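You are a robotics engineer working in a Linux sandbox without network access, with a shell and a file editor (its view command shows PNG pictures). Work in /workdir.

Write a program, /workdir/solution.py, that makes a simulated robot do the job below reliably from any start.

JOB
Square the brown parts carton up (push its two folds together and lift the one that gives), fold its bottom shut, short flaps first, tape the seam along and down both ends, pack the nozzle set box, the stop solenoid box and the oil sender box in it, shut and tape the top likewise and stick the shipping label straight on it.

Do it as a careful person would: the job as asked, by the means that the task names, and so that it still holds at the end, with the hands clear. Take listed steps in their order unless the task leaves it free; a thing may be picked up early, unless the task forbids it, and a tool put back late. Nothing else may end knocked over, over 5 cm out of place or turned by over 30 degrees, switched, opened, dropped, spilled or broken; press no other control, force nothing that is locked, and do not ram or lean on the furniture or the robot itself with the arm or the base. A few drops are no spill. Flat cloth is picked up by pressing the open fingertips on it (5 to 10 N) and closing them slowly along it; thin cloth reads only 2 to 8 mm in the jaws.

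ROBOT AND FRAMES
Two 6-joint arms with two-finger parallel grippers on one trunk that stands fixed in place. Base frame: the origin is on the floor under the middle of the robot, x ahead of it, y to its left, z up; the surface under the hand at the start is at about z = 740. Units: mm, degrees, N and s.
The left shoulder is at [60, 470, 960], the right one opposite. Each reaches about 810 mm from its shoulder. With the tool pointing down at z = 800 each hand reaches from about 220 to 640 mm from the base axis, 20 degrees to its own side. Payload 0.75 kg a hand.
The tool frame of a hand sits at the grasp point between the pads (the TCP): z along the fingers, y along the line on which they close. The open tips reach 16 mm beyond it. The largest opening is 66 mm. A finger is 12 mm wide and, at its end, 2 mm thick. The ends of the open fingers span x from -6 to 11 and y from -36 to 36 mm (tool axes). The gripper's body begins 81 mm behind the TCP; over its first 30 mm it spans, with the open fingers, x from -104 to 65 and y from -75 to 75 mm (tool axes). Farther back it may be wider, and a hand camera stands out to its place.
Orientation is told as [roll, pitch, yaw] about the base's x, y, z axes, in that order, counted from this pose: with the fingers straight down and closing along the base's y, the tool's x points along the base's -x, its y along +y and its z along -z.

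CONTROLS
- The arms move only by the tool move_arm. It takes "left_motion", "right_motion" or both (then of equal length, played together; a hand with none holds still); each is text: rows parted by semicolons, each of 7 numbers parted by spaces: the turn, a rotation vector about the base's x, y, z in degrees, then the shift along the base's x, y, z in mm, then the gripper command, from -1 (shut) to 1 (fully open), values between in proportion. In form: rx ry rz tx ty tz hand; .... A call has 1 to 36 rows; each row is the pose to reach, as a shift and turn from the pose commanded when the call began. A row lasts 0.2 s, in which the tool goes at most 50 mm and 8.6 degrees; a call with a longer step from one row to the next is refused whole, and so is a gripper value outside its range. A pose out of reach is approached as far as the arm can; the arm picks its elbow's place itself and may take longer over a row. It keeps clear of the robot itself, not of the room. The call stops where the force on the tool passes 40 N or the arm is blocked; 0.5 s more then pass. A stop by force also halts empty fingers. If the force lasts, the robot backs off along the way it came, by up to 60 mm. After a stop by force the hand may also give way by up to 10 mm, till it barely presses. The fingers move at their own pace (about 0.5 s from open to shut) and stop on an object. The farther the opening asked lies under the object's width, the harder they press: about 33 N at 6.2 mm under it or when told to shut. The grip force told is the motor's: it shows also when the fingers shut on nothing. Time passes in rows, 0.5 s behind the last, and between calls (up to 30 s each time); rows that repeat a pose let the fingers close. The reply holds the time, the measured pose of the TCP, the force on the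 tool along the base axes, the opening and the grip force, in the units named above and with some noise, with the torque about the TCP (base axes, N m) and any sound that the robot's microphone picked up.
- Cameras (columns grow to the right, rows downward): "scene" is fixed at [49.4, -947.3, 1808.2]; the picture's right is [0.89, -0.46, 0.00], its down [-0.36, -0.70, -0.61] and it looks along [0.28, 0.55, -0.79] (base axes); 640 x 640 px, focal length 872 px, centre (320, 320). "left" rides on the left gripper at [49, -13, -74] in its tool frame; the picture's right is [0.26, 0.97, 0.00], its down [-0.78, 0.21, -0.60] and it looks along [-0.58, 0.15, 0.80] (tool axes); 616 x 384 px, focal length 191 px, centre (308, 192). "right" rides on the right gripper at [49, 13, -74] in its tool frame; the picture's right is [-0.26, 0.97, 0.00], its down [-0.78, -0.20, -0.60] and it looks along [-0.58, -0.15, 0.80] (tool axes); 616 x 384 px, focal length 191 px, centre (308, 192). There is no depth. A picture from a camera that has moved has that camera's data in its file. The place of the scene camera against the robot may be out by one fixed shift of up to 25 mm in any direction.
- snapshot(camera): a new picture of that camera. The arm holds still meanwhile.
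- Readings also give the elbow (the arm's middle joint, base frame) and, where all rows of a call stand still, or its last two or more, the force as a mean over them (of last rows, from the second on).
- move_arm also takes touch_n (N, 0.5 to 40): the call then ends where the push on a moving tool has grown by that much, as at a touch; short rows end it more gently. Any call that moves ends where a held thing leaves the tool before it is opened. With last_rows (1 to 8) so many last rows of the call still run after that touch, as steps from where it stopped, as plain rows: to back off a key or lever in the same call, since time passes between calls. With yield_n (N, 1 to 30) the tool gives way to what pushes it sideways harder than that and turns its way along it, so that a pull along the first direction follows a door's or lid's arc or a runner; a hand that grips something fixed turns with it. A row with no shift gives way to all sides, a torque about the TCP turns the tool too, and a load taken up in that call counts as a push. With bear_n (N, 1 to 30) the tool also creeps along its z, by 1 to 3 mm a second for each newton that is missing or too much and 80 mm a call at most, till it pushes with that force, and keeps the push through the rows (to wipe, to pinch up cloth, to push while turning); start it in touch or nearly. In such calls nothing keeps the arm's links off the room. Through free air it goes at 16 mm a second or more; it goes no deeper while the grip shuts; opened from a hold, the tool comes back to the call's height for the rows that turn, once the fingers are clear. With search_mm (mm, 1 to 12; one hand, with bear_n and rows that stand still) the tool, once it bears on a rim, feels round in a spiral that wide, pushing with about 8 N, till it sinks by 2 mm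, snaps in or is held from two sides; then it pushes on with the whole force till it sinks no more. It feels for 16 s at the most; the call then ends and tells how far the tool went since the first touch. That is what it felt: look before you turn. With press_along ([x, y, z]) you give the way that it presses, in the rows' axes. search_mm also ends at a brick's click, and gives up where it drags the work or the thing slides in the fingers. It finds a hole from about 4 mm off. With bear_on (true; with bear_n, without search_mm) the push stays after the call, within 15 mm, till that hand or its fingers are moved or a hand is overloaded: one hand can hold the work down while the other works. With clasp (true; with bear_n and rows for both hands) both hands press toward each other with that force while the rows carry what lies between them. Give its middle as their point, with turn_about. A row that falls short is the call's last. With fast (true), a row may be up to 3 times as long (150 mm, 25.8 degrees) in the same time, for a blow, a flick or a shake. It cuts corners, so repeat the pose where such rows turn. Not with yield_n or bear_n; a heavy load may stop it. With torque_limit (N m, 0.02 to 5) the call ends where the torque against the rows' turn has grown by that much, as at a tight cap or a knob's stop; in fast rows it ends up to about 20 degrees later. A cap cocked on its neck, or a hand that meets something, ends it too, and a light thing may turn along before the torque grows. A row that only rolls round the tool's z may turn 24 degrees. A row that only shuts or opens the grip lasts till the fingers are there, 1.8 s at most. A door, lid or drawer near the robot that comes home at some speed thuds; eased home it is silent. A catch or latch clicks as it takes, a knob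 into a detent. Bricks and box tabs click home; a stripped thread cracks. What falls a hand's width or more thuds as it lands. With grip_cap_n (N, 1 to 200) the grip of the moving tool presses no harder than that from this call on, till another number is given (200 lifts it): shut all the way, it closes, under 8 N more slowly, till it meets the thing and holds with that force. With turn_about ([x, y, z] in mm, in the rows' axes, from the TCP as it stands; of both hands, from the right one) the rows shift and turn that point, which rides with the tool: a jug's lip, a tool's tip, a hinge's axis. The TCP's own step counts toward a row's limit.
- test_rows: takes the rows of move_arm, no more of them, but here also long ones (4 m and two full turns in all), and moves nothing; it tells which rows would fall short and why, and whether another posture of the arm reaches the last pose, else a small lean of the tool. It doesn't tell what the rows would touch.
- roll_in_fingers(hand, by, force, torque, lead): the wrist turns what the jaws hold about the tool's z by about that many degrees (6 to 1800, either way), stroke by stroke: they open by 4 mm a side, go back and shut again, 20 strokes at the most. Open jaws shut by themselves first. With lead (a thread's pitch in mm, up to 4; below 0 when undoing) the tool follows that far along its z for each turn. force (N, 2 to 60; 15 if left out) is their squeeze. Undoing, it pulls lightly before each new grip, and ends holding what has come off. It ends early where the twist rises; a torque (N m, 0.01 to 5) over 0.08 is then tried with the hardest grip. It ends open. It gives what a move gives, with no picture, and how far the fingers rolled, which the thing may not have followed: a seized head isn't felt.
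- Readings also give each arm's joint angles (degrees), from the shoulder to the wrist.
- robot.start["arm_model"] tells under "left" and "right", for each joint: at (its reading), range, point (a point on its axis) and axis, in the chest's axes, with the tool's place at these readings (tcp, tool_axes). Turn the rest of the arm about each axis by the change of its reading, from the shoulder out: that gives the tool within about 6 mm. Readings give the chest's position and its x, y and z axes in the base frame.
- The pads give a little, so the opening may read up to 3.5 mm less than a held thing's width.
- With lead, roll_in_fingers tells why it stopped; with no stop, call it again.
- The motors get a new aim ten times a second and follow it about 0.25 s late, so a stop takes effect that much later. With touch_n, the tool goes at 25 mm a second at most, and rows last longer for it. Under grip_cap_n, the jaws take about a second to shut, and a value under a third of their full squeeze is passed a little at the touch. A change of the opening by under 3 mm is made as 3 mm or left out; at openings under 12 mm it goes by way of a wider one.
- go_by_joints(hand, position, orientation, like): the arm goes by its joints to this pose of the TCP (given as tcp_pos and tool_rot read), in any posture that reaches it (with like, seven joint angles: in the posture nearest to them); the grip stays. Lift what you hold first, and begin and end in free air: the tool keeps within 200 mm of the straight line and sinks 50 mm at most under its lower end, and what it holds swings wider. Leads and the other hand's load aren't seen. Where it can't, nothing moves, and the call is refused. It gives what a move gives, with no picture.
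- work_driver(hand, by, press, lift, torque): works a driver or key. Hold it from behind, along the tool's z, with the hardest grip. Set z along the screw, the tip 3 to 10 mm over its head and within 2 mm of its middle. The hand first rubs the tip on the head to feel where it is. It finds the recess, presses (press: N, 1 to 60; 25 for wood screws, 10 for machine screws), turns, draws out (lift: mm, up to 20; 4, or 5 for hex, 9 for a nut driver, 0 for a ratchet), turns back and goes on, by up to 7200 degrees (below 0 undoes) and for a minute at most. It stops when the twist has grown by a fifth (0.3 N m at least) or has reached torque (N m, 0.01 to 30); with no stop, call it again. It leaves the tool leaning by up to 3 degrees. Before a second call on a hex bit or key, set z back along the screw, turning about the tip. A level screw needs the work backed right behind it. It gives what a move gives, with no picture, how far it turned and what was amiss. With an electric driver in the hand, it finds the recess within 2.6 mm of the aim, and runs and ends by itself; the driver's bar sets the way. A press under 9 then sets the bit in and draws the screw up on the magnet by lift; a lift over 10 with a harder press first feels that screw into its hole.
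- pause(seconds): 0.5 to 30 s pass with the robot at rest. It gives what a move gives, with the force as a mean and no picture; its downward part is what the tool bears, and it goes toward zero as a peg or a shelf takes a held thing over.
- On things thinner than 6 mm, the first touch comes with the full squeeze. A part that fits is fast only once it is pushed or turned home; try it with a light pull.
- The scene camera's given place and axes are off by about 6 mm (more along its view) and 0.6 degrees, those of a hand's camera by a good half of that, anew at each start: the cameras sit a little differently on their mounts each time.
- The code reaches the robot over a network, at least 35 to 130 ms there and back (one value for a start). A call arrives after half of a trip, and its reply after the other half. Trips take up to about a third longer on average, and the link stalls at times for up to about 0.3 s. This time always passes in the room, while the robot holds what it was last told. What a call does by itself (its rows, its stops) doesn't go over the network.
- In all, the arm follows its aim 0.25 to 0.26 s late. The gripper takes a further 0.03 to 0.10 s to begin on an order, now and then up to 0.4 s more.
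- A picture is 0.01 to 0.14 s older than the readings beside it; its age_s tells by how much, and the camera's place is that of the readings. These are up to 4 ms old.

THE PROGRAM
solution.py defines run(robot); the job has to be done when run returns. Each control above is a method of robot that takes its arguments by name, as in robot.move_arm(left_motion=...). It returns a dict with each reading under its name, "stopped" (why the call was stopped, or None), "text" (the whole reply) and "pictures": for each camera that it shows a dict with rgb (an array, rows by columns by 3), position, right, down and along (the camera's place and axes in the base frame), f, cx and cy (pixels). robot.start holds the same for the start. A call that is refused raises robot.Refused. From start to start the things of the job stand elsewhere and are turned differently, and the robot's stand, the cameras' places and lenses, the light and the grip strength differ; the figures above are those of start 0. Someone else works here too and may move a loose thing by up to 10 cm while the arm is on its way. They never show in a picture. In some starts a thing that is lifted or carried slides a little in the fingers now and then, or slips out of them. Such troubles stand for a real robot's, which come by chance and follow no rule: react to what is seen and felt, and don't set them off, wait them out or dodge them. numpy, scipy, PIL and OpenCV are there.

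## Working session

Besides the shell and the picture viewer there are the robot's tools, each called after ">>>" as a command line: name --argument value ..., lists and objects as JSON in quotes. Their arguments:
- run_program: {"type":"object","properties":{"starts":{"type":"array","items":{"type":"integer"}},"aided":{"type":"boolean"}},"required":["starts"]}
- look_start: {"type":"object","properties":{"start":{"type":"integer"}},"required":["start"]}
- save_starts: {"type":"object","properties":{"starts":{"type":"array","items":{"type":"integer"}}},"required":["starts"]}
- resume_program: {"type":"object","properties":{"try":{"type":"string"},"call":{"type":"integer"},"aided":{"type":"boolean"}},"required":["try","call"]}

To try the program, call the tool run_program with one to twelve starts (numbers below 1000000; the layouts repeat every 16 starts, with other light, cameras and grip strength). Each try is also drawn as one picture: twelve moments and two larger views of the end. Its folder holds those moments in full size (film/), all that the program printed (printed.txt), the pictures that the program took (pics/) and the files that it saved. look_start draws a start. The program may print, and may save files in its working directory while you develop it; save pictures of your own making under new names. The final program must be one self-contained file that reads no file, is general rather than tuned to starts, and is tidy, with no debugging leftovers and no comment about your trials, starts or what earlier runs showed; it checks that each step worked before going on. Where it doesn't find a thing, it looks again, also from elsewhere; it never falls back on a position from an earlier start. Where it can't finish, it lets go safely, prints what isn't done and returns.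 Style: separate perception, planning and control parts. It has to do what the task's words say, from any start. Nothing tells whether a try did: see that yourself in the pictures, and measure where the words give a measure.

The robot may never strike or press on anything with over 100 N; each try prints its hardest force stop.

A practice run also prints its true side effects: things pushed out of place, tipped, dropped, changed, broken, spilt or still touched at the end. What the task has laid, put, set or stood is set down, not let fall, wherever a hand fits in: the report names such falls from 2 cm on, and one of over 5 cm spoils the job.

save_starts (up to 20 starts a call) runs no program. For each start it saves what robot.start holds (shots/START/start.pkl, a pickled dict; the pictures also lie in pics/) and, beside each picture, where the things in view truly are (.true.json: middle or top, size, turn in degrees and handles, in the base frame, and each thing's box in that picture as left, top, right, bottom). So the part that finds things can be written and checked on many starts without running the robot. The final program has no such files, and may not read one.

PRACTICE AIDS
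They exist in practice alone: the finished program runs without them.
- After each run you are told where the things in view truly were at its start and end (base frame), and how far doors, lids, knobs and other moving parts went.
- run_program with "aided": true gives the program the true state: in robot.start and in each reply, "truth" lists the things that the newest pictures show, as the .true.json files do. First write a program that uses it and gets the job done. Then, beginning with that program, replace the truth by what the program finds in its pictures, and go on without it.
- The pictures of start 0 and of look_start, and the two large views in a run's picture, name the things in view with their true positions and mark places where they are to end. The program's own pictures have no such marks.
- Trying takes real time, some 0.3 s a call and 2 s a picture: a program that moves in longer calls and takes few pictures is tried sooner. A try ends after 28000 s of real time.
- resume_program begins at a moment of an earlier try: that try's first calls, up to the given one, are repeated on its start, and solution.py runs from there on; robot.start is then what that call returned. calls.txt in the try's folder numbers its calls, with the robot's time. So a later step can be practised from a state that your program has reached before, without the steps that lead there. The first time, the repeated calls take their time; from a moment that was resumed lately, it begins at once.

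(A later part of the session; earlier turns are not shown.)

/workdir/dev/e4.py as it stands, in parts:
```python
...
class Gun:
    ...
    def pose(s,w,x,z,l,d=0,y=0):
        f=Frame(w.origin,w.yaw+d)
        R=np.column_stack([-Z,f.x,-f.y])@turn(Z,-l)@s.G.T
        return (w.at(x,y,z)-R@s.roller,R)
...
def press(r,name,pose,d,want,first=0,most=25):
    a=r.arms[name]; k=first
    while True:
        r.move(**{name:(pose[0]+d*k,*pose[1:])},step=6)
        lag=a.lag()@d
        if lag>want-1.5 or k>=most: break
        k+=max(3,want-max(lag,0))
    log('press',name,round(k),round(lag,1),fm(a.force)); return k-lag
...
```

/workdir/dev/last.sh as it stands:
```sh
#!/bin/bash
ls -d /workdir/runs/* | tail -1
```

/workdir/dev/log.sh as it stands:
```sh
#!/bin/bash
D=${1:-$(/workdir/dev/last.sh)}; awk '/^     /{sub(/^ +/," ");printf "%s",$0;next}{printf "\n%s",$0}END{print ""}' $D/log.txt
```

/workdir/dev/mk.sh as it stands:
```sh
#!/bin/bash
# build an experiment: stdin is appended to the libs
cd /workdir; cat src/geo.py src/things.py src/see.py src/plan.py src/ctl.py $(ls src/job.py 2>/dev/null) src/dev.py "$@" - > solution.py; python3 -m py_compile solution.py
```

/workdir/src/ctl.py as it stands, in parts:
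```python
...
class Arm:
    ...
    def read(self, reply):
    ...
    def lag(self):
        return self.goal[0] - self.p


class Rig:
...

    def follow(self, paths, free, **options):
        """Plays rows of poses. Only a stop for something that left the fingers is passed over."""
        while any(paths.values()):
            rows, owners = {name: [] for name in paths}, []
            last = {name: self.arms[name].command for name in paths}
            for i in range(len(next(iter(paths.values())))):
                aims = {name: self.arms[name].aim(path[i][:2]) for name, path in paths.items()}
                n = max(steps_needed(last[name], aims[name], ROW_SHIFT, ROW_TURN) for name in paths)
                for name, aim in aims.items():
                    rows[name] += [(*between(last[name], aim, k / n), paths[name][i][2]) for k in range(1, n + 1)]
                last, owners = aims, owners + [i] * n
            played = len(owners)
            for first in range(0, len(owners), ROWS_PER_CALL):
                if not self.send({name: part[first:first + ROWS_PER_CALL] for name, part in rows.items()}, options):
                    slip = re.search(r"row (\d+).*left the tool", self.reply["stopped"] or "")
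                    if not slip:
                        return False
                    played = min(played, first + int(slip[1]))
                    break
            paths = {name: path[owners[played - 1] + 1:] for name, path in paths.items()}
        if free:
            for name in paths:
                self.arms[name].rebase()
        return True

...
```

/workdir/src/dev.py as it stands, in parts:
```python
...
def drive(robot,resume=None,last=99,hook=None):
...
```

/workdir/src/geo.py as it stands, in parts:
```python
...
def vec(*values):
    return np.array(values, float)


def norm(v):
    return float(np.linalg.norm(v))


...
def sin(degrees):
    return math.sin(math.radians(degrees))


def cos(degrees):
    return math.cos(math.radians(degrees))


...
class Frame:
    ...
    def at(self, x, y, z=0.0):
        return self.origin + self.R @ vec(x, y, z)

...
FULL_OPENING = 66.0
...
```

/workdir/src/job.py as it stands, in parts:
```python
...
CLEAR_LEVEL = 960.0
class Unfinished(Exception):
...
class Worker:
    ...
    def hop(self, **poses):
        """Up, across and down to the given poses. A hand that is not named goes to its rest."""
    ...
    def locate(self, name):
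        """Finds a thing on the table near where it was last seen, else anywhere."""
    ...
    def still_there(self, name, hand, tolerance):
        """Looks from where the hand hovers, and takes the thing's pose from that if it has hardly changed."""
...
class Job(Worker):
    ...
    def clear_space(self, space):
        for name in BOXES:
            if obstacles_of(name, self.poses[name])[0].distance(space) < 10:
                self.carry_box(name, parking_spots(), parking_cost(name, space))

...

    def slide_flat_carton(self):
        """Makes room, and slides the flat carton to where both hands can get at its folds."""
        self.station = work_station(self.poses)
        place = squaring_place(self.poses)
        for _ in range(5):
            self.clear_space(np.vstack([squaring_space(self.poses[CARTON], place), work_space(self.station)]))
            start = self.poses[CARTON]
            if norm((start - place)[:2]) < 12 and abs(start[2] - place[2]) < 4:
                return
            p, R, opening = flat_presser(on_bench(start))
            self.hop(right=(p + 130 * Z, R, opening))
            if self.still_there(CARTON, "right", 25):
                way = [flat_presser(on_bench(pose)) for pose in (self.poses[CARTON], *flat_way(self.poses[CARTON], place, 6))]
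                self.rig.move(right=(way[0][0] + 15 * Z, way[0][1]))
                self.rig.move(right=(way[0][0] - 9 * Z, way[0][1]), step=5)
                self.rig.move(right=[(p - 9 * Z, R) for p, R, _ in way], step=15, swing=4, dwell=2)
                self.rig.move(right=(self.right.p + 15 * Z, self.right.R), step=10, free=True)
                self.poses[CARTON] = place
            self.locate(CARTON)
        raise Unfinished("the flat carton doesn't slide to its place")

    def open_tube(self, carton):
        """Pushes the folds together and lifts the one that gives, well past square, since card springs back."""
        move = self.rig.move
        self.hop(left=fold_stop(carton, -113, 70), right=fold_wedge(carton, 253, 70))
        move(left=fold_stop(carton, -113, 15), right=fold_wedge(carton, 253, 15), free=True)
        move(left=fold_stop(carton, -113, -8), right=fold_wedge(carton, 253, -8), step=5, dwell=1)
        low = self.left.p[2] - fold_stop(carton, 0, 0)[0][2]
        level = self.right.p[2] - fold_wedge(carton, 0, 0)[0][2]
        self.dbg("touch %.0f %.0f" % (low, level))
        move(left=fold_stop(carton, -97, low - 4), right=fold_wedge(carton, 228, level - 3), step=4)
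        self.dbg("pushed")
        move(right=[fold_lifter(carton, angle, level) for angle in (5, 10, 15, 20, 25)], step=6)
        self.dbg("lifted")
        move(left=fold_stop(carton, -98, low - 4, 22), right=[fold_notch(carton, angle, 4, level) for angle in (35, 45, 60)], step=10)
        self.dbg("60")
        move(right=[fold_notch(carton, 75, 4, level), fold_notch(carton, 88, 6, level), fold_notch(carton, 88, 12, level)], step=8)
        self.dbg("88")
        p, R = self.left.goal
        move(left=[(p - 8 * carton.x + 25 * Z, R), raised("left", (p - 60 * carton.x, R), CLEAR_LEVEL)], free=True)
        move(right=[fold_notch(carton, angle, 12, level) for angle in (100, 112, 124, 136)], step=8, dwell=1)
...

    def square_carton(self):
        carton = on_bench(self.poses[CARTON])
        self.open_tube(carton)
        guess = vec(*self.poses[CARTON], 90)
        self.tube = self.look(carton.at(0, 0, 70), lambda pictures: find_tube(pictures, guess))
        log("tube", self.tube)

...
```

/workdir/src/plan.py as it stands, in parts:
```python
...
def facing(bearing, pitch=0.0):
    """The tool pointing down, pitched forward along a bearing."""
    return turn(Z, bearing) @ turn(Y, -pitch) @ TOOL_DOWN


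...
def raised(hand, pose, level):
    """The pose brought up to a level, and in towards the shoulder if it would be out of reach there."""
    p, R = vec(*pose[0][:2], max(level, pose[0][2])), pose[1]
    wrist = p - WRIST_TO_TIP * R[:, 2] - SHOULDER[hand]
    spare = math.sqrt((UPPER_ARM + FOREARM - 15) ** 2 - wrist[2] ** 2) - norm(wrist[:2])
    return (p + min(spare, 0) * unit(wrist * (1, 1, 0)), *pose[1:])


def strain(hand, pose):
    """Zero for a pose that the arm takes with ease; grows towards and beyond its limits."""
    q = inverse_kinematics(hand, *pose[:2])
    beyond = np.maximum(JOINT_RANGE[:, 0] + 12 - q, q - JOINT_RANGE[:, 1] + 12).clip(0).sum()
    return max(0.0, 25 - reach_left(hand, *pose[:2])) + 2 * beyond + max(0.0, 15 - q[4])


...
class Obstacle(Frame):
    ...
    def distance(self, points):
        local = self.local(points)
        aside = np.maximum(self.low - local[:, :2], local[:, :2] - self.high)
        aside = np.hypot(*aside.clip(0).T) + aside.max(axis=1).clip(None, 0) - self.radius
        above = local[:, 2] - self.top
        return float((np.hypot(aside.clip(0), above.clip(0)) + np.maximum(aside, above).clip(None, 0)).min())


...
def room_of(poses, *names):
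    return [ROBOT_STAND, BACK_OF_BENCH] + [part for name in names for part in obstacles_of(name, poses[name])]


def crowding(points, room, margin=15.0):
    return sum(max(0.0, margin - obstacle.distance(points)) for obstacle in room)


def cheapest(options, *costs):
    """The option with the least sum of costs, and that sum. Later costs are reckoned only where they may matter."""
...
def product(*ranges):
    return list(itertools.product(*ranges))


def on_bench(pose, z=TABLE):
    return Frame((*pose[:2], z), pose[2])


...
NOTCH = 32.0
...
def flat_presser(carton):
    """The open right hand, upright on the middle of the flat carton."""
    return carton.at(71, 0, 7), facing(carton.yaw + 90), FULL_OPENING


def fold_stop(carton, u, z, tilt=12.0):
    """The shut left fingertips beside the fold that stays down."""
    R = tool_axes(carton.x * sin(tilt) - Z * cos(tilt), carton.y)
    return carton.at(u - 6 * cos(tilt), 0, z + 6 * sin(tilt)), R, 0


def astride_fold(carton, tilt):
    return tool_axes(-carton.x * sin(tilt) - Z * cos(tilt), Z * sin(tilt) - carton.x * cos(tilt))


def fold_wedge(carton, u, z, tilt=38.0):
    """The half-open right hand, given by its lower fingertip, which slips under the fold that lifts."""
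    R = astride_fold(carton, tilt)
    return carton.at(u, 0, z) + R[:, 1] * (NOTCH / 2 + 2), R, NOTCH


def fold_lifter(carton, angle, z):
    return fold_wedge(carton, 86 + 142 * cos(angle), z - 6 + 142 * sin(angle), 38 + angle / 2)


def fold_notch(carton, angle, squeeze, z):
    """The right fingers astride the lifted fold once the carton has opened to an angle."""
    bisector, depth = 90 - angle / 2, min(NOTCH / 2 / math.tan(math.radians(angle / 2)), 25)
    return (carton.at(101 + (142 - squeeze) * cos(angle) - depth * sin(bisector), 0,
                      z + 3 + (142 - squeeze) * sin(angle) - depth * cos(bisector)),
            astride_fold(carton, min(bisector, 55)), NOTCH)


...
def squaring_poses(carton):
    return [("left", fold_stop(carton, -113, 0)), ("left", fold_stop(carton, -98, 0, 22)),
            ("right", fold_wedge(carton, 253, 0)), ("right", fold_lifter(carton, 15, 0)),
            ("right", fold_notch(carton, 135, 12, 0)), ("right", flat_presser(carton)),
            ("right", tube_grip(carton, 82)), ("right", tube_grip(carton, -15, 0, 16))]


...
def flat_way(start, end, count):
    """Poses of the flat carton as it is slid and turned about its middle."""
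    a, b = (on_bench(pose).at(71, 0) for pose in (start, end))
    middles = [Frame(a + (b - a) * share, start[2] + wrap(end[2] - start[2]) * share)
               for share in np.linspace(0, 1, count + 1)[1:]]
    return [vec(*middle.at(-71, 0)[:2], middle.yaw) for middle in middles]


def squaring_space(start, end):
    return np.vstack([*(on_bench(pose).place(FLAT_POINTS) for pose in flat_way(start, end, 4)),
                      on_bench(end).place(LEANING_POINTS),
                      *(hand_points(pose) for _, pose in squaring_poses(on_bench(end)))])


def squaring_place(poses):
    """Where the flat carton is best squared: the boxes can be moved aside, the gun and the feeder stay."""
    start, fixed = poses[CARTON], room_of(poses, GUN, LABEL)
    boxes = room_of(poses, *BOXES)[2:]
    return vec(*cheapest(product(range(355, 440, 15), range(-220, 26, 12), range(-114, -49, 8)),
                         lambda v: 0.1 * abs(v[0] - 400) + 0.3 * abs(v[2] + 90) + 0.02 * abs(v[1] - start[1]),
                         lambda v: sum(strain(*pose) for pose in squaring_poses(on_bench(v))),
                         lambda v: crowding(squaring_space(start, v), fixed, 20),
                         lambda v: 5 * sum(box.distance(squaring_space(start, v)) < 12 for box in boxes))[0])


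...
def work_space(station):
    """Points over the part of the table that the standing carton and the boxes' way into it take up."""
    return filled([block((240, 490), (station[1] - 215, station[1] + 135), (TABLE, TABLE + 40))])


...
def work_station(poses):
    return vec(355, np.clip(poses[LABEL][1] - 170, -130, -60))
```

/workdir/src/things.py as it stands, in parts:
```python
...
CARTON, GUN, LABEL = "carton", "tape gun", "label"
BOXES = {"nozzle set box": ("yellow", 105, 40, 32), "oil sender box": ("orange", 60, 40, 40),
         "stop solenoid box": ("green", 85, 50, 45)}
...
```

```bash
cd /workdir; python3 - <<'EOF'
import re
p=open('src/plan.py').read()
p=p.replace('''    """The open right hand, upright on the middle of the flat carton."""
    return carton.at(71, 0, 7), facing(carton.yaw + 90), FULL_OPENING''','''    """The open right hand, upright over the fold on which the flat carton turns most easily."""
    return carton.at(103, 0, 10), facing(carton.yaw + 90), FULL_OPENING''')
p=p.replace('''def fold_notch(carton, angle, squeeze, z):''','''def fold_notch(carton, angle, squeeze, z, opening=NOTCH):''')
p=p.replace('''astride_fold(carton, min(bisector, 55)), NOTCH)''','''astride_fold(carton, min(bisector, 55)), opening)''')
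p=p.replace('''def squaring_place(poses):
    """Where the flat carton is best squared: the boxes can be moved aside, the gun and the feeder stay."""
    start, fixed = poses[CARTON], room_of(poses, GUN, LABEL)
    boxes = room_of(poses, *BOXES)[2:]
    return vec(*cheapest(product(range(355, 440, 15), range(-220, 26, 12), range(-114, -49, 8)),
                         lambda v: 0.1 * abs(v[0] - 400) + 0.3 * abs(v[2] + 90) + 0.02 * abs(v[1] - start[1]),
                         lambda v: sum(strain(*pose) for pose in squaring_poses(on_bench(v))),
                         lambda v: crowding(squaring_space(start, v), fixed, 20),
                         lambda v: 5 * sum(box.distance(squaring_space(start, v)) < 12 for box in boxes))[0])
''','''def squaring_place(poses):
    """Where the flat carton is best squared: the boxes can be moved aside, the gun and the feeder stay."""
    start, fixed = tuple(poses[CARTON]), room_of(poses, GUN, LABEL)
    boxes = room_of(poses, *BOXES)[2:]
    places = [start] + product(range(355, 440, 15), range(-220, 26, 12), range(-114, -49, 8))
    return vec(*cheapest(places, lambda v: 0.1 * abs(v[0] - 400) + 0.3 * abs(v[2] + 90) + 0.02 * abs(v[1] - start[1]),
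                         lambda v: 6 * (v != start) + sum(strain(*pose) for pose in squaring_poses(on_bench(v))),
                         lambda v: crowding(squaring_space(start, v), fixed, 20),
                         lambda v: 5 * sum(box.distance(squaring_space(start, v)) < 12 for box in boxes))[0])
''')
open('src/plan.py','w').write(p)
j=open('src/job.py').read()
a=j.index('    def slide_flat_carton'); b=j.index('    def square_carton')
j=j[:a]+'''    def slide_flat_carton(self):
        """Makes room, and slides the flat carton to where both hands can get at its folds."""
        self.station = work_station(self.poses)
        place = squaring_place(self.poses)
        for tolerance in (8, 10, 13, 17, 22, 28):
            self.clear_space(np.vstack([squaring_space(self.poses[CARTON], place), work_space(self.station)]))
            start = self.poses[CARTON]
            if norm((start - place)[:2]) < tolerance and abs(start[2] - place[2]) < tolerance / 2.5:
                return
            p, R, opening = flat_presser(on_bench(start))
            self.hop(right=(p + 130 * Z, R, opening))
            if self.still_there(CARTON, "right", 25):
                way = [flat_presser(on_bench(pose)) for pose in (self.poses[CARTON], *flat_way(self.poses[CARTON], place, 6))]
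                self.rig.move(right=(way[0][0] + 12 * Z, way[0][1]))
                depth = self.rig.press("right", way[0], -Z, 5)
                self.rig.move(right=[(p - depth * Z, R) for p, R, _ in way], step=15, swing=4, dwell=2)
                self.dbg("dragged")
                self.rig.move(right=(self.right.goal[0] + 0.8 * self.right.lag() * (1, 1, 0), None), step=5, dwell=1)
                self.dbg("insisted")
                self.rig.move(right=(self.right.p + 15 * Z, self.right.R), step=10, free=True)
                self.poses[CARTON] = place
            self.locate(CARTON)
        raise Unfinished("the flat carton doesn't slide to its place")

    def open_tube(self, carton):
        """Pushes the folds together and lifts the one that gives, well past square, since card springs back."""
        move = self.rig.move
        self.hop(left=fold_stop(carton, -110, 70), right=fold_wedge(carton, 250, 70))
        move(left=fold_stop(carton, -110, 12), right=fold_wedge(carton, 250, 12), free=True)
        move(left=fold_stop(carton, -110, -6), right=fold_wedge(carton, 250, -6), step=4, dwell=1)
        low = self.left.p[2] - fold_stop(carton, 0, 0)[0][2]
        level = self.right.p[2] - fold_wedge(carton, 0, 0)[0][2]
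        self.dbg("touch %.0f %.0f" % (low, level))
        move(left=fold_stop(carton, -110, low + 1), right=fold_wedge(carton, 250, level + 0.5), dwell=1)
        self.dbg("eased")
        move(left=fold_stop(carton, -96, low + 1), right=fold_wedge(carton, 234, level + 2), step=4)
        self.dbg("pushed")
        move(right=[fold_lifter(carton, angle, level) for angle in (5, 10, 15, 20, 25)], step=6)
        self.dbg("lifted")
        move(left=fold_stop(carton, -97, low, 22), right=[fold_notch(carton, angle, 4, level) for angle in (35, 45, 60)], step=10)
        self.dbg("60")
        move(right=[fold_notch(carton, 75, 4, level), fold_notch(carton, 88, 6, level), fold_notch(carton, 88, 10, level)], step=8)
        self.dbg("88")
        p, R = self.left.goal
        move(left=[(p - 8 * carton.x + 25 * Z, R), raised("left", (p - 60 * carton.x, R), CLEAR_LEVEL)], free=True)
        move(right=[fold_notch(carton, angle, 10, level) for angle in (100, 112, 124, 136)], step=8, dwell=1)
        self.dbg("136")
        move(right=[fold_notch(carton, angle, squeeze, level, FULL_OPENING) for angle, squeeze in ((124, 8), (112, 0), (104, -12), (98, -50))],
             step=8, free=True)
        self.dbg("released")

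'''+j[b:]
open('src/job.py','w').write(j)
c=open('src/ctl.py').read()
c=c.replace('''    def follow(self''','''    def press(self, hand, pose, way, lag, most=25.0):
        """Moves through a pose and on along a way till the hand trails by `lag`. Gives how far on that was."""
        depth = lag
        while self.move(step=4, dwell=1, **{hand: (pose[0] + depth * way, *pose[1:])}) and depth < most:
            missing = lag - self.arms[hand].lag() @ way
            if missing < 1.5:
                break
            depth += min(missing, lag)
        return depth

    def follow(self''')
open('src/ctl.py','w').write(c)
EOF
dev/mk.sh <<'EOF'
def run(robot): drive(robot)
EOF
python3 dev/fake.py 2 4 7 13
```

```text
2 | == ck4 @54 t=96 END
4 | == ck4 @53 t=105 END | IKWARN#0 left [ 57.  47.  25.   0. 109.  49.] 5
7 | == ck4 @67 t=114 END
13 | == ck4 @53 t=96 END
```

>>> run_program --starts '[2,13]' --aided true

```text
start 2: the program ran to its end; ended at 122 s after 105 calls; force stops 2, the hardest at 42 N; side effects: none; picture: runs/076_start2/film.png
truly, at the start (base frame, mm): brown parts carton middle [390.0, -63.0, 742.0], turned -94.0 degrees; nozzle set box middle [224.0, 260.0, 756.0], turned 66.0 degrees; brown parts carton inside top [346.0, -60.0, 813.0], turned -94.0 degrees; stop solenoid box middle [317.0, 104.0, 762.0], turned -113.0 degrees; oil sender box middle [335.0, 281.0, 760.0], turned -20.0 degrees; shipping label middle [449.0, 228.0, 815.0], turned -58.0 degrees; label feeder middle [477.0, 245.0, 777.0], turned -58.0 degrees; brown parts carton left bottom flap middle [310.0, -28.0, 748.0], turned to 0.0 degrees (shut 90.0, open 0.0); brown parts carton front bottom flap middle [304.0, -57.0, 742.0], turned to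 0.0 degrees (shut 90.0, open 0.0); brown parts carton back bottom flap middle [294.0, -197.0, 751.0], turned to 0.0 degrees (shut 90.0, open 0.0); brown parts carton left wall middle [393.0, -33.0, 748.0], turned to 2.0 degrees (shut 90.0, open 0.0); brown parts carton back wall middle [381.0, -203.0, 751.0], turned to 178.0 degrees (shut 90.0, open 0.0); brown parts carton left top flap middle [475.0, -39.0, 748.0], turned to 0.0 degrees (shut 90.0, open 0.0); brown parts carton front top flap middle [477.0, -70.0, 742.0], turned to 0.0 degrees (shut 90.0, open 0.0); brown parts carton back top flap middle [467.0, -209.0, 751.0], turned to 0.0 degrees (shut 90.0, open 0.0)
truly, at the end (base frame, mm): brown parts carton middle [412.0, 22.0, 742.0], turned -92.0 degrees; nozzle set box middle [224.0, 260.0, 756.0], turned 66.0 degrees; brown parts carton inside top [368.0, 24.0, 813.0], turned -92.0 degrees; stop solenoid box middle [307.0, 173.0, 762.0], turned -90.0 degrees; oil sender box middle [335.0, 281.0, 760.0], turned -20.0 degrees; shipping label middle [449.0, 228.0, 815.0], turned -58.0 degrees; label feeder middle [477.0, 245.0, 777.0], turned -58.0 degrees; blue tape gun middle [398.0, -516.0, 769.0], turned 29.0 degrees; brown parts carton left bottom flap middle [331.0, 55.0, 748.0], turned to 0.3 degrees (shut 90.0, open 0.0); brown parts carton left wall middle [413.0, 53.0, 748.0], turned to 2.0 degrees (shut 90.0, open 0.0); brown parts carton front bottom flap middle [326.0, 25.0, 742.0], turned to 0.2 degrees (shut 90.0, open 0.0); brown parts carton right wall middle [406.0, -148.0, 744.0], turned to 2.0 degrees (shut 90.0, open 0.0); brown parts carton back bottom flap middle [321.0, -114.0, 750.0], turned to 0.5 degrees (shut 90.0, open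 0.0); brown parts carton back wall middle [407.0, -117.0, 751.0], turned to 178.0 degrees (shut 90.0, open 0.0); brown parts carton left top flap middle [496.0, 50.0, 748.0], turned to 0.2 degrees (shut 90.0, open 0.0); brown parts carton right top flap middle [489.0, -150.0, 744.0], turned to -0.1 degrees (shut 90.0, open 0.0)
truly, parts that move: brown parts carton left bottom flap turns from 90 (shut) to 0 (open) degrees: 0 at the start, 0 to 0.3 on the way, 0.3 at the end; brown parts carton front bottom flap turns from 90 (shut) to 0 (open) degrees: 0 at the start, 0 to 0.2 on the way, 0.2 at the end; brown parts carton back bottom flap turns from 90 (shut) to 0 (open) degrees: 0 at the start, 0 to 0.5 on the way, 0.5 at the end; brown parts carton left wall turns from 90 (shut) to 0 (open) degrees: 2 at the start, 2 to 2.3 on the way, 2 at the end; brown parts carton back wall turns from 90 (shut) to 0 (open) degrees: 178 at the start, 177.7 to 178 on the way, 178 at the end; brown parts carton left top flap turns from 90 (shut) to 0 (open) degrees: 0 at the start, 0 to 0.2 on the way, 0.2 at the end; brown parts carton front top flap turns from 90 (shut) to 0 (open) degrees: 0 at the start, 0 to 0.2 on the way, 0.2 at the end; brown parts carton back top flap turns from 90 (shut) to 0 (open) degrees: 0 at the start, 0 to 0.5 on the way, 0.5 at the end

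start 13: the program ran to its end; ended at 173 s after 143 calls; force stops 1, the hardest at 40 N; side effects: none; picture: runs/076_start13/film.png
truly, at the start (base frame, mm): brown parts carton middle [337.0, -33.0, 742.0], turned -20.0 degrees; nozzle set box middle [323.0, 403.0, 756.0], turned 137.0 degrees; brown parts carton inside top [322.0, -75.0, 813.0], turned -20.0 degrees; stop solenoid box middle [543.0, 161.0, 762.0], turned -83.0 degrees; oil sender box middle [401.0, 122.0, 760.0], turned 15.0 degrees; shipping label middle [382.0, 253.0, 815.0], turned -98.0 degrees; label feeder middle [414.0, 249.0, 777.0], turned -98.0 degrees; brown parts carton left wall middle [309.0, -23.0, 748.0], turned to 2.0 degrees (shut 90.0, open 0.0); brown parts carton left bottom flap middle [281.0, -100.0, 748.0], turned to 0.0 degrees (shut 90.0, open 0.0); brown parts carton front bottom flap middle [307.0, -114.0, 742.0], turned to 0.0 degrees (shut 90.0, open 0.0); brown parts carton left top flap middle [338.0, 55.0, 748.0], turned to 0.0 degrees (shut 90.0, open 0.0); brown parts carton front top flap middle [367.0, 48.0, 742.0], turned to 0.0 degrees (shut 90.0, open 0.0); brown parts carton back wall middle [469.0, -82.0, 751.0], turned to 178.0 degrees (shut 90.0, open 0.0); brown parts carton back bottom flap middle [439.0, -163.0, 751.0], turned to 0.0 degrees (shut 90.0, open 0.0); brown parts carton back top flap middle [499.0, -1.0, 751.0], turned to 0.0 degrees (shut 90.0, open 0.0); brown parts carton right top flap middle [525.0, -15.0, 744.0], turned to -0.0 degrees (shut 90.0, open 0.0)
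truly, at the end (base frame, mm): brown parts carton middle [386.0, -44.0, 742.0], turned -114.0 degrees; nozzle set box middle [323.0, 403.0, 756.0], turned 137.0 degrees; brown parts carton inside top [345.0, -26.0, 813.0], turned -114.0 degrees; stop solenoid box middle [543.0, 161.0, 762.0], turned -83.0 degrees; oil sender box middle [285.0, 173.0, 760.0], turned -1.0 degrees; shipping label middle [382.0, 253.0, 815.0], turned -98.0 degrees; label feeder middle [414.0, 249.0, 777.0], turned -98.0 degrees; blue tape gun middle [439.0, -343.0, 769.0], turned -14.0 degrees; brown parts carton right top flap middle [392.0, -233.0, 744.0], turned to 0.0 degrees (shut 90.0, open 0.0); brown parts carton back top flap middle [408.0, -207.0, 751.0], turned to 0.0 degrees (shut 90.0, open 0.0); brown parts carton right wall middle [317.0, -200.0, 744.0], turned to 2.0 degrees (shut 90.0, open 0.0); brown parts carton back wall middle [329.0, -172.0, 751.0], turned to 178.0 degrees (shut 90.0, open 0.0); brown parts carton left bottom flap middle [323.0, 17.0, 748.0], turned to 0.0 degrees (shut 90.0, open 0.0); brown parts carton back bottom flap middle [250.0, -137.0, 751.0], turned to 0.0 degrees (shut 90.0, open 0.0); brown parts carton front bottom flap middle [307.0, -9.0, 742.0], turned to 0.1 degrees (shut 90.0, open 0.0); brown parts carton left wall middle [398.0, -17.0, 748.0], turned to 2.0 degrees (shut 90.0, open 0.0)
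truly, parts that move: brown parts carton left wall turns from 90 (shut) to 0 (open) degrees: 2 at the start, 2 to 2 on the way, 2 at the end; brown parts carton left bottom flap turns from 90 (shut) to 0 (open) degrees: 0 at the start, 0 to 0 on the way, 0 at the end; brown parts carton front bottom flap turns from 90 (shut) to 0 (open) degrees: 0 at the start, 0 to 0.1 on the way, 0.1 at the end; brown parts carton left top flap turns from 90 (shut) to 0 (open) degrees: 0 at the start, 0 to 0 on the way, 0 at the end; brown parts carton front top flap turns from 90 (shut) to 0 (open) degrees: 0 at the start, 0 to 0 on the way, 0 at the end; brown parts carton back wall turns from 90 (shut) to 0 (open) degrees: 178 at the start, 178 to 178 on the way, 178 at the end; brown parts carton back bottom flap turns from 90 (shut) to 0 (open) degrees: 0 at the start, 0 to 0 on the way, 0 at the end; brown parts carton back top flap turns from 90 (shut) to 0 (open) degrees: 0 at the start, 0 to 0 on the way, 0 at the end
```

```bash
cd /workdir; dev/log.sh runs/076_start2 | cut -c1-200 | tail -n +5; dev/log.sh runs/076_start13 | cut -c1-200 | tail -n +7
```

```text
#24 still_there stop solenoid box left -> True 319,109,67 err 2,5,0
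#27 take_box stop solenoid box Hold(hand='left', flip=0, pitch=0, roll=0, offset=0) -> True w50
#34 still_there stop solenoid box left -> True 308,179,90 err 1,6,0
#39 still_there carton right -> True 393,-59,-94 err 3,4,0
#42 dragged |l p300,332,1012 e-1,1,0 F2,-1,1 w66 |r p377,-153,752 e7,1,7 F6,3,3 w66 CARTON(391,-54,743)y-99t1 lw=2
#44 insisted |l p300,333,1012 e-1,1,0 F2,-2,1 w66 |r p373,-153,752 e7,2,7 F7,4,2 w66 CARTON(386,-55,744)y-99t1 lw=2
#51 locate carton -> None 388,-51,-99 err 3,5,0
== ck2 @51 t=57.8 square the carton
#55 touch 1 -1 |l p405,61,742 e0,-2,7 F-10,9,13 w0 |r p355,-284,750 e2,1,5 F-16,-11,26 w31 CARTON(385,-56,742)y-99t0 lw=2
#57 eased |l p404,64,743 e-1,0,-0 F0,0,-2 w0 |r p355,-283,751 e2,1,0 F2,1,-4 w32 CARTON(385,-56,742)y-99t0 lw=2
#59 pushed |l p412,54,746 e8,5,3 F-4,13,3 w0 |r p361,-273,752 e5,-5,0 F-6,-10,1 w33 CARTON(388,-51,742)y-98t0 lw=2
#61 lifted |l p407,50,744 e4,0,1 F-3,5,1 w0 |r p359,-252,806 e1,-0,-1 F4,1,-4 w32 CARTON(383,-54,761)y-99t11 lw=2
#63 60 |l p407,49,745 e4,-2,2 F5,-4,-4 w0 |r p367,-197,849 e1,0,0 F-1,-1,-3 w32 CARTON(384,-51,779)y-100t22 lw=2
#65 88 |l p420,65,744 e16,15,1 F5,13,1 w0 |r p385,-154,868 e10,-10,6 F-6,-25,16 w32 CARTON(395,-28,790)y-100t29 lw=2
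  STOP#67 stopped in row 4 (left hand): the arm was blocked; the commanded pose  []
  STOP#68 stopped in row 10 (right hand): the force on the tool passed its limit []
#68 136 |l p402,103,747 e11,13,-1 F-0,3,8 w0 |r p405,-116,878 e-0,-0,-0 F4,0,1 w33 CARTON(397,12,797)y-95t34 lw=2
  STOP#70 stopped in row 9 (right hand): the force on the tool passed its limit  []
#70 released |l p415,120,747 e24,30,-1 F-1,4,8 w0 |r p410,-97,872 e-0,-0,-0 F3,0,1 w66 CARTON(408,27,795)y-96t32 lw=2
tube [ 413.4 -114.5  -91.5  181.8]
== ck3 @80 t=89.1 stand it bottom up
#85 gripped |l p297,329,1010 e-1,1,0 F2,-2,-0 w66 |r p374,-127,885 e1,1,1 F-0,-1,-2 w0 CARTON(412,22,742)y-92t0 lw=2
#88 hanging |l p296,330,1011 e-1,1,0 F2,-2,-1 w66 |r p282,-79,916 e-0,-0,-0 F1,1,2 w0 CARTON(412,22,742)y-92t0 lw=2
#90 down |l p296,330,1011 e-1,1,1 F2,0,-1 w66 |r p284,-76,896 e-0,1,-0 F2,2,2 w0 CARTON(412,22,742)y-92t0 lw=2
UNFINISHED the carton isn't standing where it should
#36 still_there oil sender box left -> True 282,181,-0 err -3,8,1
#41 still_there carton right -> True 338,-25,-20 err 1,8,-0
#44 dragged |l p298,334,1011 e-2,2,-0 F2,-2,0 w66 |r p349,-130,752 e6,4,7 F5,5,2 w66 CARTON(366,-35,744)y-92t1 lw=2
#46 insisted |l p298,334,1011 e-2,2,-0 F3,-2,-0 w66 |r p344,-133,752 e6,4,7 F5,4,1 w66 CARTON(361,-37,744)y-92t1 lw=2
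#53 locate carton -> None 363,-29,-91 err 2,9,1
#57 still_there carton right -> True 362,-30,-91 err 1,8,1
#60 dragged |l p302,332,1015 e1,1,3 F1,-2,-2 w66 |r p348,-132,752 e5,2,7 F7,6,2 w66 CARTON(370,-34,744)y-100t2 lw=2
#62 insisted |l p302,332,1015 e1,1,3 F1,-1,-2 w66 |r p345,-133,752 e6,3,7 F6,5,3 w66 CARTON(368,-35,745)y-101t2 lw=2
#69 locate carton -> None 367,-28,-100 err 2,8,0
#73 still_there carton right -> True 366,-28,-100 err 1,8,-0
#76 dragged |l p301,329,1014 e1,0,3 F2,-1,-2 w66 |r p345,-131,752 e2,3,7 F4,3,1 w66 CARTON(386,-44,744)y-114t1 lw=2
#78 insisted |l p302,329,1014 e1,0,3 F1,-1,-1 w66 |r p344,-132,752 e2,5,7 F5,6,2 w66 CARTON(386,-45,745)y-114t2 lw=2
#85 locate carton -> None 385,-40,-113 err 0,7,1
== ck2 @85 t=98.7 square the carton
  STOP#89 stopped in row 6 (right hand): the force on the tool passed its limit  []
#89 touch 1 9 |l p434,63,742 e-0,-0,-0 F-0,1,4 w0 |r p300,-251,760 e-0,-0,-0 F1,1,6 w30 CARTON(385,-47,742)y-114t0 lw=2
#91 eased |l p436,63,755 e5,-3,12 F6,-6,-2 w0 |r p296,-256,762 e3,1,2 F4,2,-4 w32 CARTON(385,-47,742)y-114t0 lw=2
#93 pushed |l p430,47,756 e5,-6,13 F-7,7,2 w0 |r p303,-241,764 e4,2,2 F-3,-3,3 w32 CARTON(386,-44,742)y-114t0 lw=2
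#95 lifted |l p430,47,756 e5,-7,13 F-5,5,2 w0 |r p307,-228,817 e2,-0,1 F4,2,-5 w32 CARTON(386,-44,742)y-114t0 lw=2
#97 60 |l p431,49,757 e6,-5,14 F7,-5,-4 w0 |r p330,-176,858 e3,0,-0 F0,-1,-5 w32 CARTON(386,-44,742)y-114t0 lw=2
#99 88 |l p431,49,757 e6,-5,14 F5,-4,-3 w0 |r p349,-127,872 e1,-1,-0 F-2,-4,1 w32 CARTON(386,-44,742)y-114t0 lw=2
#102 136 |l p456,106,975 e1,0,4 F0,-1,-2 w0 |r p386,-44,840 e3,-0,2 F-4,-4,0 w32 CARTON(386,-44,742)y-114t0 lw=2
#104 released |l p456,106,977 e1,0,5 F0,-2,-2 w0 |r p361,-101,931 e-0,-0,-0 F5,4,-2 w66 CARTON(386,-44,742)y-114t0 lw=2
tube [ 388.   -35.9 -113.2    3.4]
== ck3 @118 t=137.1 stand it bottom up
#123 gripped |l p302,329,1016 e0,0,2 F2,-0,-1 w66 |r p345,-34,885 e0,-0,1 F-0,3,-3 w0 CARTON(386,-44,742)y-114t0 lw=2
#126 hanging |l p301,329,1018 e0,-0,3 F2,-0,-1 w66 |r p283,-75,921 e-0,-0,-0 F1,1,2 w0 CARTON(386,-44,742)y-114t0 lw=2
#128 down |l p301,329,1018 e0,-0,4 F1,0,0 w66 |r p284,-79,894 e0,-2,-2 F-1,1,2 w0 CARTON(386,-44,742)y-114t0 lw=2
UNFINISHED the carton isn't standing where it should
```

```bash
cd /workdir; grep -l "open_up\|def arc" runs/0[01]*/solution.py | head -20 | tr '\n' ' '; for r in 006_start2 007_start2 008_start2 ; do echo "## $r"; head -c 1800 runs/$r/printed.txt; done; awk '/def open_tube/{p=1} /def square_carton/{p=0} p' runs/074_start0/solution.py | head -30
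```

```text
runs/010_start2/solution.py runs/011_start2/solution.py runs/017_start2/solution.py runs/018_start2/solution.py runs/019_start2/solution.py ## 006_start2
#1  t=2.2 | l p[395.   68.8 877.9] e[-3.8  5.3  3.4] r[-24.  -0.  -4.] F[-4.4  2.7  0.6] w0.0 | r p[ 368.7 -326.3  884.9] e[-2.9 -0.6  9.2] r[13. -0. -4.] F[1.6 0.5 2. ] w0.0
#2  t=4.2 | l p[396.8  64.3 760.5] e[-2.   0.8 10. ] r[-25.  -1.  -4.] F[-6.4  8.9 11.9] w0.0 | r p[ 371.8 -326.7  761.6] e[ 0.2 -1.   7.9] r[13. -0. -4.] F[ 0.1 -0.6  2.5] w0.0
#3  t=5.5 | l p[400.5  56.  760.6] e[ 2.9 10.5 10.1] r[-25.  -1.  -3.] F[-9.8 19.7 21. ] w0.0 | r p[ 368.5 -313.2  761.3] e[-4.3 -4.5  5.6] r[13. -0. -4.] F[-4.8 -1.3  1.8] w0.0
     bbf=0 btf=0 bw=178 carton[390.0, -63.0, 742.0] y-94.0 t0 fbf=0 ftf=0 lbf=0 ltf=0 lw=2
#5  t=6.5 | l p[402.4  50.5 760.7] e[ 5.2 11.  10.2] r[-25.  -1.  -3.] F[-9.1 17.  15.2] w0.0 | r p[ 367.  -307.4  762.5] e[-6.2 -4.7  0.8] r[13.  0. -4.] F[-3.3 -2.5 -0.9] w0.0
     bbf=0 btf=0 bw=178 carton[391.0, -63.0, 742.0] y-94.0 t0 fbf=0 ftf=0 lbf=0 ltf=0 lw=2
#7  t=7.5 | l p[403.7  46.3 760.8] e[ 7.  12.8 10.3] r[-25.  -1.  -3.] F[-5.1 19.2 20.3] w0.0 | r p[ 366.9 -304.5  763.9] e[-6.8 -7.7 -0.8] r[12.  1. -4.] F[-2.8 -7.4  3.4] w0.0
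     bbf=0 btf=0 bw=178 carton[392.0, -61.0, 742.0] y-94.0 t0 fbf=0 ftf=0 lbf=0 ltf=0 lw=2
#9  t=8.6 | l p[406.8  43.8 760.9] e[10.5 16.3 10.4] r[-25.  -1.  -2.] F[-8.3 23.4 17.1] w0.0 | r p[ 367.1 -306.1  764.4] e[ -7.  -15.3  -3.3] r[12.  1. -4.] F[ -4.5 -14.7  -1.4] w0.0
     bbf=0 btf=0 bw=178 carton[394.0, -63.0, 742.0] y-95.0 t0 fbf=0 ftf=0 lbf=0 ltf=0 lw=2
#11  t=9.6 | l p[409.1  42.4 760.8] e[13.2 20.8 10.3] r[-24.  -1.  -2.] F[-9.6 30.3 21. ] w0.0 | r p[ 367.6 -307.   764.9] e[ -6.9 -22.2  -5.8] r[11.  1. -5.] F[ -6.2 -22.9  -1. ] w0.0
     bbf=0 btf=0 bw=178 carton[396.0, -64.0, 742.0] y-95.0 t0 fbf=0 ftf=0.2 lbf=0 ltf=0 lw=2
  STOP stopped in row 2 (left hand): the force on the tool passed its limit at 40  []
### 007_start2
#3 down t=4.1 | l p[396.6  62.6 760.5] e[-2.   2.9  6.6] r[-30.  -0.  -4.] F[-4.   7.   7.8] w0.0 | r p[ 372.2 -317.8  763.8] e[-0.  -0.4  7.8] r[ 1. -0. -4.] F[1.5 2.  1.8] w0.0
#5  t=7.0 | l p[395.   40.9 761.2] e[-1.9  5.7  1.7] r[-30.  -0.  -3.] F[-3.5  4.4  0.9] w0.0 | r p[ 367.4 -296.2  770.2] e[-6.7 -5.8  0.8] r[ 0.  1. -4.] F[-2.8 -1.8 -1. ] w0.0
     bbf=0 btf=0 bw=178 carton[390.0, -69.0, 742.0] y-94.0 t0 fbf=0 ftf=0 lbf=0 ltf=0 lw=2
#7  t=8.2 | l p[395.1  34.5 761.1] e[-1.3  5.7  1.6] r[-30.  -0.  -3.] F[-5.2  6.6  3.5] w0.0 | r p[ 369.4 -289.2  773.9] e[-5.3 -6.7  2.1] r[ 0.  1. -4.] F[-2.1 -2.7  0. ] w0.0
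     bbf=0 btf=0 bw=178 carton[389.0, -75.0, 742.0] y-94.0 t0 fbf=0 ftf=0 lbf=0 ltf=0 lw=2
#9  t=9.3 | l p[394.6  31.  761. ] e[-1.5  6.2  1.5] r[-30.  -0.  -3.] F[-4.4  6.1  2. ] w0.0 | r p[ 371.1 -282.9  776.8] e[-3.9 -5.4  3.5] r[ 1.  0. -4.] F[-3.3 -2.5  0. ] w0.0
     bbf=0 btf=0 bw=178 carton[389.0, -78.0, 742.0] y-94.0 t0 fbf=0 ftf=0 lbf=0 ltf=0 lw=2
#11  t=10.3 | l p[393.8  26.9 761. ] e[-2.1  5.3  1.5] r[-30.  -0.  -3.] F[-5.   5.7  2.1] w0.0 | r p[ 371.1 -278.1  778.7] e[-4.2 -4.6  4.2] r[ 1.  0. -4.] F[-4.4 -3.   0.6] w0.0
     bbf=0 btf=0 bw=178 carton[388.0, -83.0, 742.0] y-93.0 t0 fbf=0 ftf=0 lbf=0 ltf=0 lw=2
#13  t=11.3 | l p[394.6  25.  761.1] e[-1.1  6.6  1.6] r[-30.  -0.  -3.] F[-5.   6.3  4.9] w0.0 | r p[ 370.8 -273.6  779.9] e[-4.8 -4.1  4.2] r[ 1.  0. -4.] F[-3.3 -3.5  0.2] w0.0
     bbf=0 btf=0 bw=178 carton[388.0, -84.0, 742.0] y-93.0 t0 fbf=0 ftf=0 lbf=0 ltf=0 lw=2
#19 down t=17.3 | l p[391.2  41.6 760.7] e[-3.2  3.8  6.8] r[-30.  -0.  -3.] F[-8.4 11.2 11.8] w0.0 | r p[ 370.7 -348.   760. ] e[-3.5  0.8  6.9] r[36. -0. -3.] F[-2.4  2.3  7.2] w0.0
#21  t=20.2 | l p[394.3  24.6 760.8] e[ 1.2 11.3  1.1] r[-29.  -0.  -2.] F[-6.  16.2  6.## 008_start2
```

```bash
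cd /workdir; for r in 007_start2 009_start2 010_start2 ; do echo "## $r"; grep -v "^$" runs/$r/printed.txt | sed 's/ r\[[^]]*\]//g; s/w0.0//g; s/b[bt]f=[-0-9.]* //g; s/[lf][bt]f=[-0-9.]* //g; s/bw=[0-9.]* //' | paste -sd' ' | sed 's/ #/\n#/g; s/  */ /g' | { [ $r = 007_start2 ] && tail -n +7 || cat; } | head -12 | cut -c1-210; done
```

```text
## 007_start2
#19 down t=17.3 | l p[391.2 41.6 760.7] e[-3.2 3.8 6.8] F[-8.4 11.2 11.8] | r p[ 370.7 -348. 760. ] e[-3.5 0.8 6.9] F[-2.4 2.3 7.2] 
#21 t=20.2 | l p[394.3 24.6 760.8] e[ 1.2 11.3 1.1] F[-6. 16.2 6.8] | r p[ 367. -332.4 758.8] e[ -8.6 -10.5 -4.8] F[ -1.6 -11.4 0.1] carton[390.0, -84.0, 742.0] y-93.0 t0 lw=2
#23 t=21.4 | l p[399.1 23.5 761. ] e[ 6.3 16.6 1.3] F[-8.2 24.7 13.8] | r p[ 368.6 -332. 759.1] e[ -7.4 -18.1 -6.9] F[ -2.9 -20.7 -0.6] carton[394.0, -85.0, 742.0] y-94.0 t0 lw=2
#25 t=22.5 | l p[401.8 22.8 761. ] e[ 9.2 19.9 1.3] F[-8.6 30.3 14.3] | r p[ 370. -331.9 758.9] e[ -6.3 -23. -8.6] F[ -2.3 -27.9 -0.6] carton[397.0, -85.0, 742.0] y-94.0 t0 lw=2 STOP stopped in row 2 (left hand
#27 t=23.9 | l p[403.5 22.9 760.9] e[0. 0. 0.] F[-1. 2.4 3.8] | r p[ 370.2 -331.9 759. ] e[0. 0. 0.] F[-0.7 -0.8 2. ] carton[398.0, -85.0, 742.0] y-94.0 t0 lw=2
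#33 down t=29.4 | l p[385.2 27.6 766.6] e[ 3.2 -1.8 10.7] F[ 0.7 -0.1 4.8] | r p[ 378.6 -343.7 759.1] e[ 3.1 -0.3 3.2] F[ 1.2 -0.4 1.8] 
#35 t=32.3 | l p[382.2 4.9 771.2] e[0.6 0.1 5.6] F[-5. 6.8 1.4] | r p[ 375.1 -318.2 764. ] e[-0.9 -1.8 0.3] F[-4.4 -1.9 -0.1] carton[390.0, -74.0, 742.0] y-92.0 t0 lw=2
#37 t=33.5 | l p[383.3 -2. 771.5] e[ 1.8 -0.4 5.9] F[-4.5 6.9 1.8] | r p[ 376. -311.6 766.5] e[-0.1 -3.2 0.4] F[-3.7 -1.6 0.8] carton[391.0, -68.0, 742.0] y-92.0 t0 lw=2
#39 t=34.5 | l p[383.6 -6.5 771.3] e[ 2.2 -0.9 5.7] F[-4.7 8. 1.2] | r p[ 375. -307. 767.3] e[-1.2 -3.6 -0.3] F[-3.5 -2.6 1.2] carton[391.0, -63.0, 742.0] y-92.0 t0 lw=2
#41 t=35.6 | l p[383.7 -9.4 771.5] e[ 2.3 -0.6 5.9] F[-5.2 7.7 -0.2] | r p[ 374.2 -303.1 768. ] e[-2.1 -3.7 -0.8] F[-3.4 -2.9 0.2] carton[391.0, -60.0, 742.0] y-92.0 t0 lw=2
#43 t=36.6 | l p[383. -11.3 771. ] e[1.7 0.7 5.4] F[-5.7 6.7 1.7] | r p[ 375.6 -299.3 769.5] e[-0.8 -3.9 -0.5] F[-3.6 -1.4 1.1] carton[391.0, -59.0, 742.0] y-92.0 t0 lw=2
## 009_start2

## 010_start2
```

```bash
cd /workdir; dev/mk.sh <<'EOF'
def pad(carton,angle,squeeze,level,tilt=20):
    return fold_wedge2(carton,101+140*cos(angle)-squeeze,level+1+140*sin(angle),tilt)
def fold_wedge2(carton,u,z,tilt):
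    R=astride_fold(carton,tilt)
    return carton.at(u,0,z)+R[:,1]*33+Z*2*sin(tilt),R,66
def open_tube(self,carton):
    move=self.rig.move
    self.hop(left=fold_stop(carton,-110,70),right=fold_wedge2(carton,252,70,20))
    move(left=fold_stop(carton,-110,12),right=fold_wedge2(carton,252,12,20),free=True)
    move(left=fold_stop(carton,-110,-5),right=fold_wedge2(carton,252,-5,20),step=4,dwell=1)
    low=self.left.p[2]-fold_stop(carton,0,0)[0][2]; level=self.right.p[2]-fold_wedge2(carton,0,0,20)[0][2]
    self.dbg("touch %.0f %.0f"%(low,level))
    move(left=fold_stop(carton,-110,low+1),right=pad(carton,0,-11,level),dwell=1)
    move(left=fold_stop(carton,-93,low),right=pad(carton,0,10,level),step=4); self.dbg('pushed')
    move(right=[pad(carton,a,12,level) for a in (5,10,15,20)],step=6); self.dbg('20')
    for s in (20,28,36):
        move(right=pad(carton,25,s,level),step=4); self.dbg('s%d'%s)
    for a,s,t in ((45,15,25),(60,10,30),(75,8,35)):
        move(right=pad(carton,a,s,level,t),step=8); self.dbg('a%d'%a)
    raise Unfinished('x')
Job.open_tube=open_tube
def run(robot): drive(robot,resume=('076_start2',2))
EOF
```

```text
(no output)
```

>>> resume_program --try "076_start2" --call 51 --aided true

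```text
start 2: the program ran to its end; ended at 80 s after 22 calls; force stops 0; side effects: pk carton right is still touched; pk carton left is still touched; picture: runs/077_start2/film.png
truly, at the start (base frame, mm): brown parts carton middle [390.0, -63.0, 742.0], turned -94.0 degrees; nozzle set box middle [224.0, 260.0, 756.0], turned 66.0 degrees; brown parts carton inside top [346.0, -60.0, 813.0], turned -94.0 degrees; stop solenoid box middle [317.0, 104.0, 762.0], turned -113.0 degrees; oil sender box middle [335.0, 281.0, 760.0], turned -20.0 degrees; shipping label middle [449.0, 228.0, 815.0], turned -58.0 degrees; label feeder middle [477.0, 245.0, 777.0], turned -58.0 degrees; brown parts carton left bottom flap middle [310.0, -28.0, 748.0], turned to 0.0 degrees (shut 90.0, open 0.0); brown parts carton front bottom flap middle [304.0, -57.0, 742.0], turned to 0.0 degrees (shut 90.0, open 0.0); brown parts carton back bottom flap middle [294.0, -197.0, 751.0], turned to 0.0 degrees (shut 90.0, open 0.0); brown parts carton left wall middle [393.0, -33.0, 748.0], turned to 2.0 degrees (shut 90.0, open 0.0); brown parts carton back wall middle [381.0, -203.0, 751.0], turned to 178.0 degrees (shut 90.0, open 0.0); brown parts carton left top flap middle [475.0, -39.0, 748.0], turned to 0.0 degrees (shut 90.0, open 0.0); brown parts carton front top flap middle [477.0, -70.0, 742.0], turned to 0.0 degrees (shut 90.0, open 0.0); brown parts carton back top flap middle [467.0, -209.0, 751.0], turned to 0.0 degrees (shut 90.0, open 0.0)
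truly, at the end (base frame, mm): brown parts carton middle [388.0, -41.0, 799.0], turned -99.0 degrees; nozzle set box middle [224.0, 260.0, 756.0], turned 66.0 degrees; brown parts carton inside top [350.0, 7.0, 857.0], turned -99.0 degrees; stop solenoid box middle [307.0, 173.0, 762.0], turned -90.0 degrees; oil sender box middle [335.0, 281.0, 760.0], turned -20.0 degrees; shipping label middle [449.0, 228.0, 815.0], turned -58.0 degrees; brown parts carton back wall middle [370.0, -149.0, 886.0], turned to 178.0 degrees (shut 90.0, open 0.0); brown parts carton left wall middle [392.0, -13.0, 787.0], turned to 2.0 degrees (shut 90.0, open 0.0); brown parts carton back top flap middle [456.0, -162.0, 886.0], turned to 0.0 degrees (shut 90.0, open 0.0); brown parts carton back bottom flap middle [285.0, -135.0, 886.0], turned to 0.0 degrees (shut 90.0, open 0.0); brown parts carton left top flap middle [474.0, -26.0, 787.0], turned to 0.0 degrees (shut 90.0, open 0.0); brown parts carton left bottom flap middle [311.0, 0.0, 787.0], turned to 0.0 degrees (shut 90.0, open 0.0); brown parts carton front top flap middle [473.0, -54.0, 799.0], turned to 0.1 degrees (shut 90.0, open 0.0); brown parts carton front bottom flap middle [302.0, -27.0, 799.0], turned to 0.1 degrees (shut 90.0, open 0.0); label feeder middle [477.0, 245.0, 777.0], turned -58.0 degrees; leaflet middle [701.0, -273.0, 873.0], turned -88.0 degrees
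truly, parts that move: brown parts carton left bottom flap turns from 90 (shut) to 0 (open) degrees: 0 at the start, 0 to 0 on the way, 0 at the end; brown parts carton front bottom flap turns from 90 (shut) to 0 (open) degrees: 0 at the start, 0 to 0.1 on the way, 0.1 at the end; brown parts carton back bottom flap turns from 90 (shut) to 0 (open) degrees: 0 at the start, 0 to 0 on the way, 0 at the end; brown parts carton left wall turns from 90 (shut) to 0 (open) degrees: 2 at the start, 2 to 2 on the way, 2 at the end; brown parts carton back wall turns from 90 (shut) to 0 (open) degrees: 178 at the start, 178 to 178 on the way, 178 at the end; brown parts carton left top flap turns from 90 (shut) to 0 (open) degrees: 0 at the start, 0 to 0 on the way, 0 at the end; brown parts carton front top flap turns from 90 (shut) to 0 (open) degrees: 0 at the start, 0 to 0.1 on the way, 0.1 at the end; brown parts carton back top flap turns from 90 (shut) to 0 (open) degrees: 0 at the start, 0 to 0 on the way, 0 at the end
```

```bash
cd /workdir; dev/log.sh | cut -c1-200
```

```text
== ck2 @51 t=58.0 square the carton
#55 touch 1 -0 |l p405,62,742 e-0,-1,6 F-4,5,18 w0 |r p357,-269,752 e2,0,5 F-13,-12,24 w66 CARTON(385,-56,742)y-99t0 lw=2
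#58 pushed |l p407,53,744 e5,7,1 F-6,12,5 w0 |r p359,-255,752 e1,-7,-1 F-7,-13,7 w66 CARTON(387,-52,742)y-99t0 lw=2
#60 20 |l p409,56,744 e7,9,1 F-4,14,6 w0 |r p361,-250,796 e1,-11,-5 F-4,-14,-2 w66 CARTON(389,-49,755)y-99t8 lw=2
#62 s20 |l p413,59,744 e10,12,1 F-3,16,9 w0 |r p364,-245,806 e2,-19,-6 F-5,-23,-1 w66 CARTON(392,-45,758)y-99t9 lw=2
#64 s28 |l p416,63,743 e13,16,1 F-4,20,12 w0 |r p365,-240,804 e2,-22,-7 F-11,-31,4 w66 CARTON(395,-42,757)y-100t9 lw=2
#66 s36 |l p419,67,744 e16,20,1 F-3,24,12 w0 |r p367,-237,803 e3,-27,-9 F-11,-34,6 w66 CARTON(397,-38,757)y-100t9 lw=2
#68 a45 |l p411,57,743 e8,10,0 F-3,10,6 w0 |r p368,-209,856 e3,-5,2 F-1,-3,-4 w66 CARTON(392,-42,780)y-99t23 lw=2
#70 a60 |l p405,50,743 e2,3,0 F-3,4,2 w0 |r p368,-183,880 e0,-1,1 F-1,-2,-4 w66 CARTON(387,-44,792)y-99t30 lw=2
#72 a75 |l p404,50,743 e2,3,0 F-3,3,1 w0 |r p373,-153,896 e1,-1,0 F-4,-3,0 w66 CARTON(388,-41,799)y-99t35 lw=2
UNFINISHED x
```

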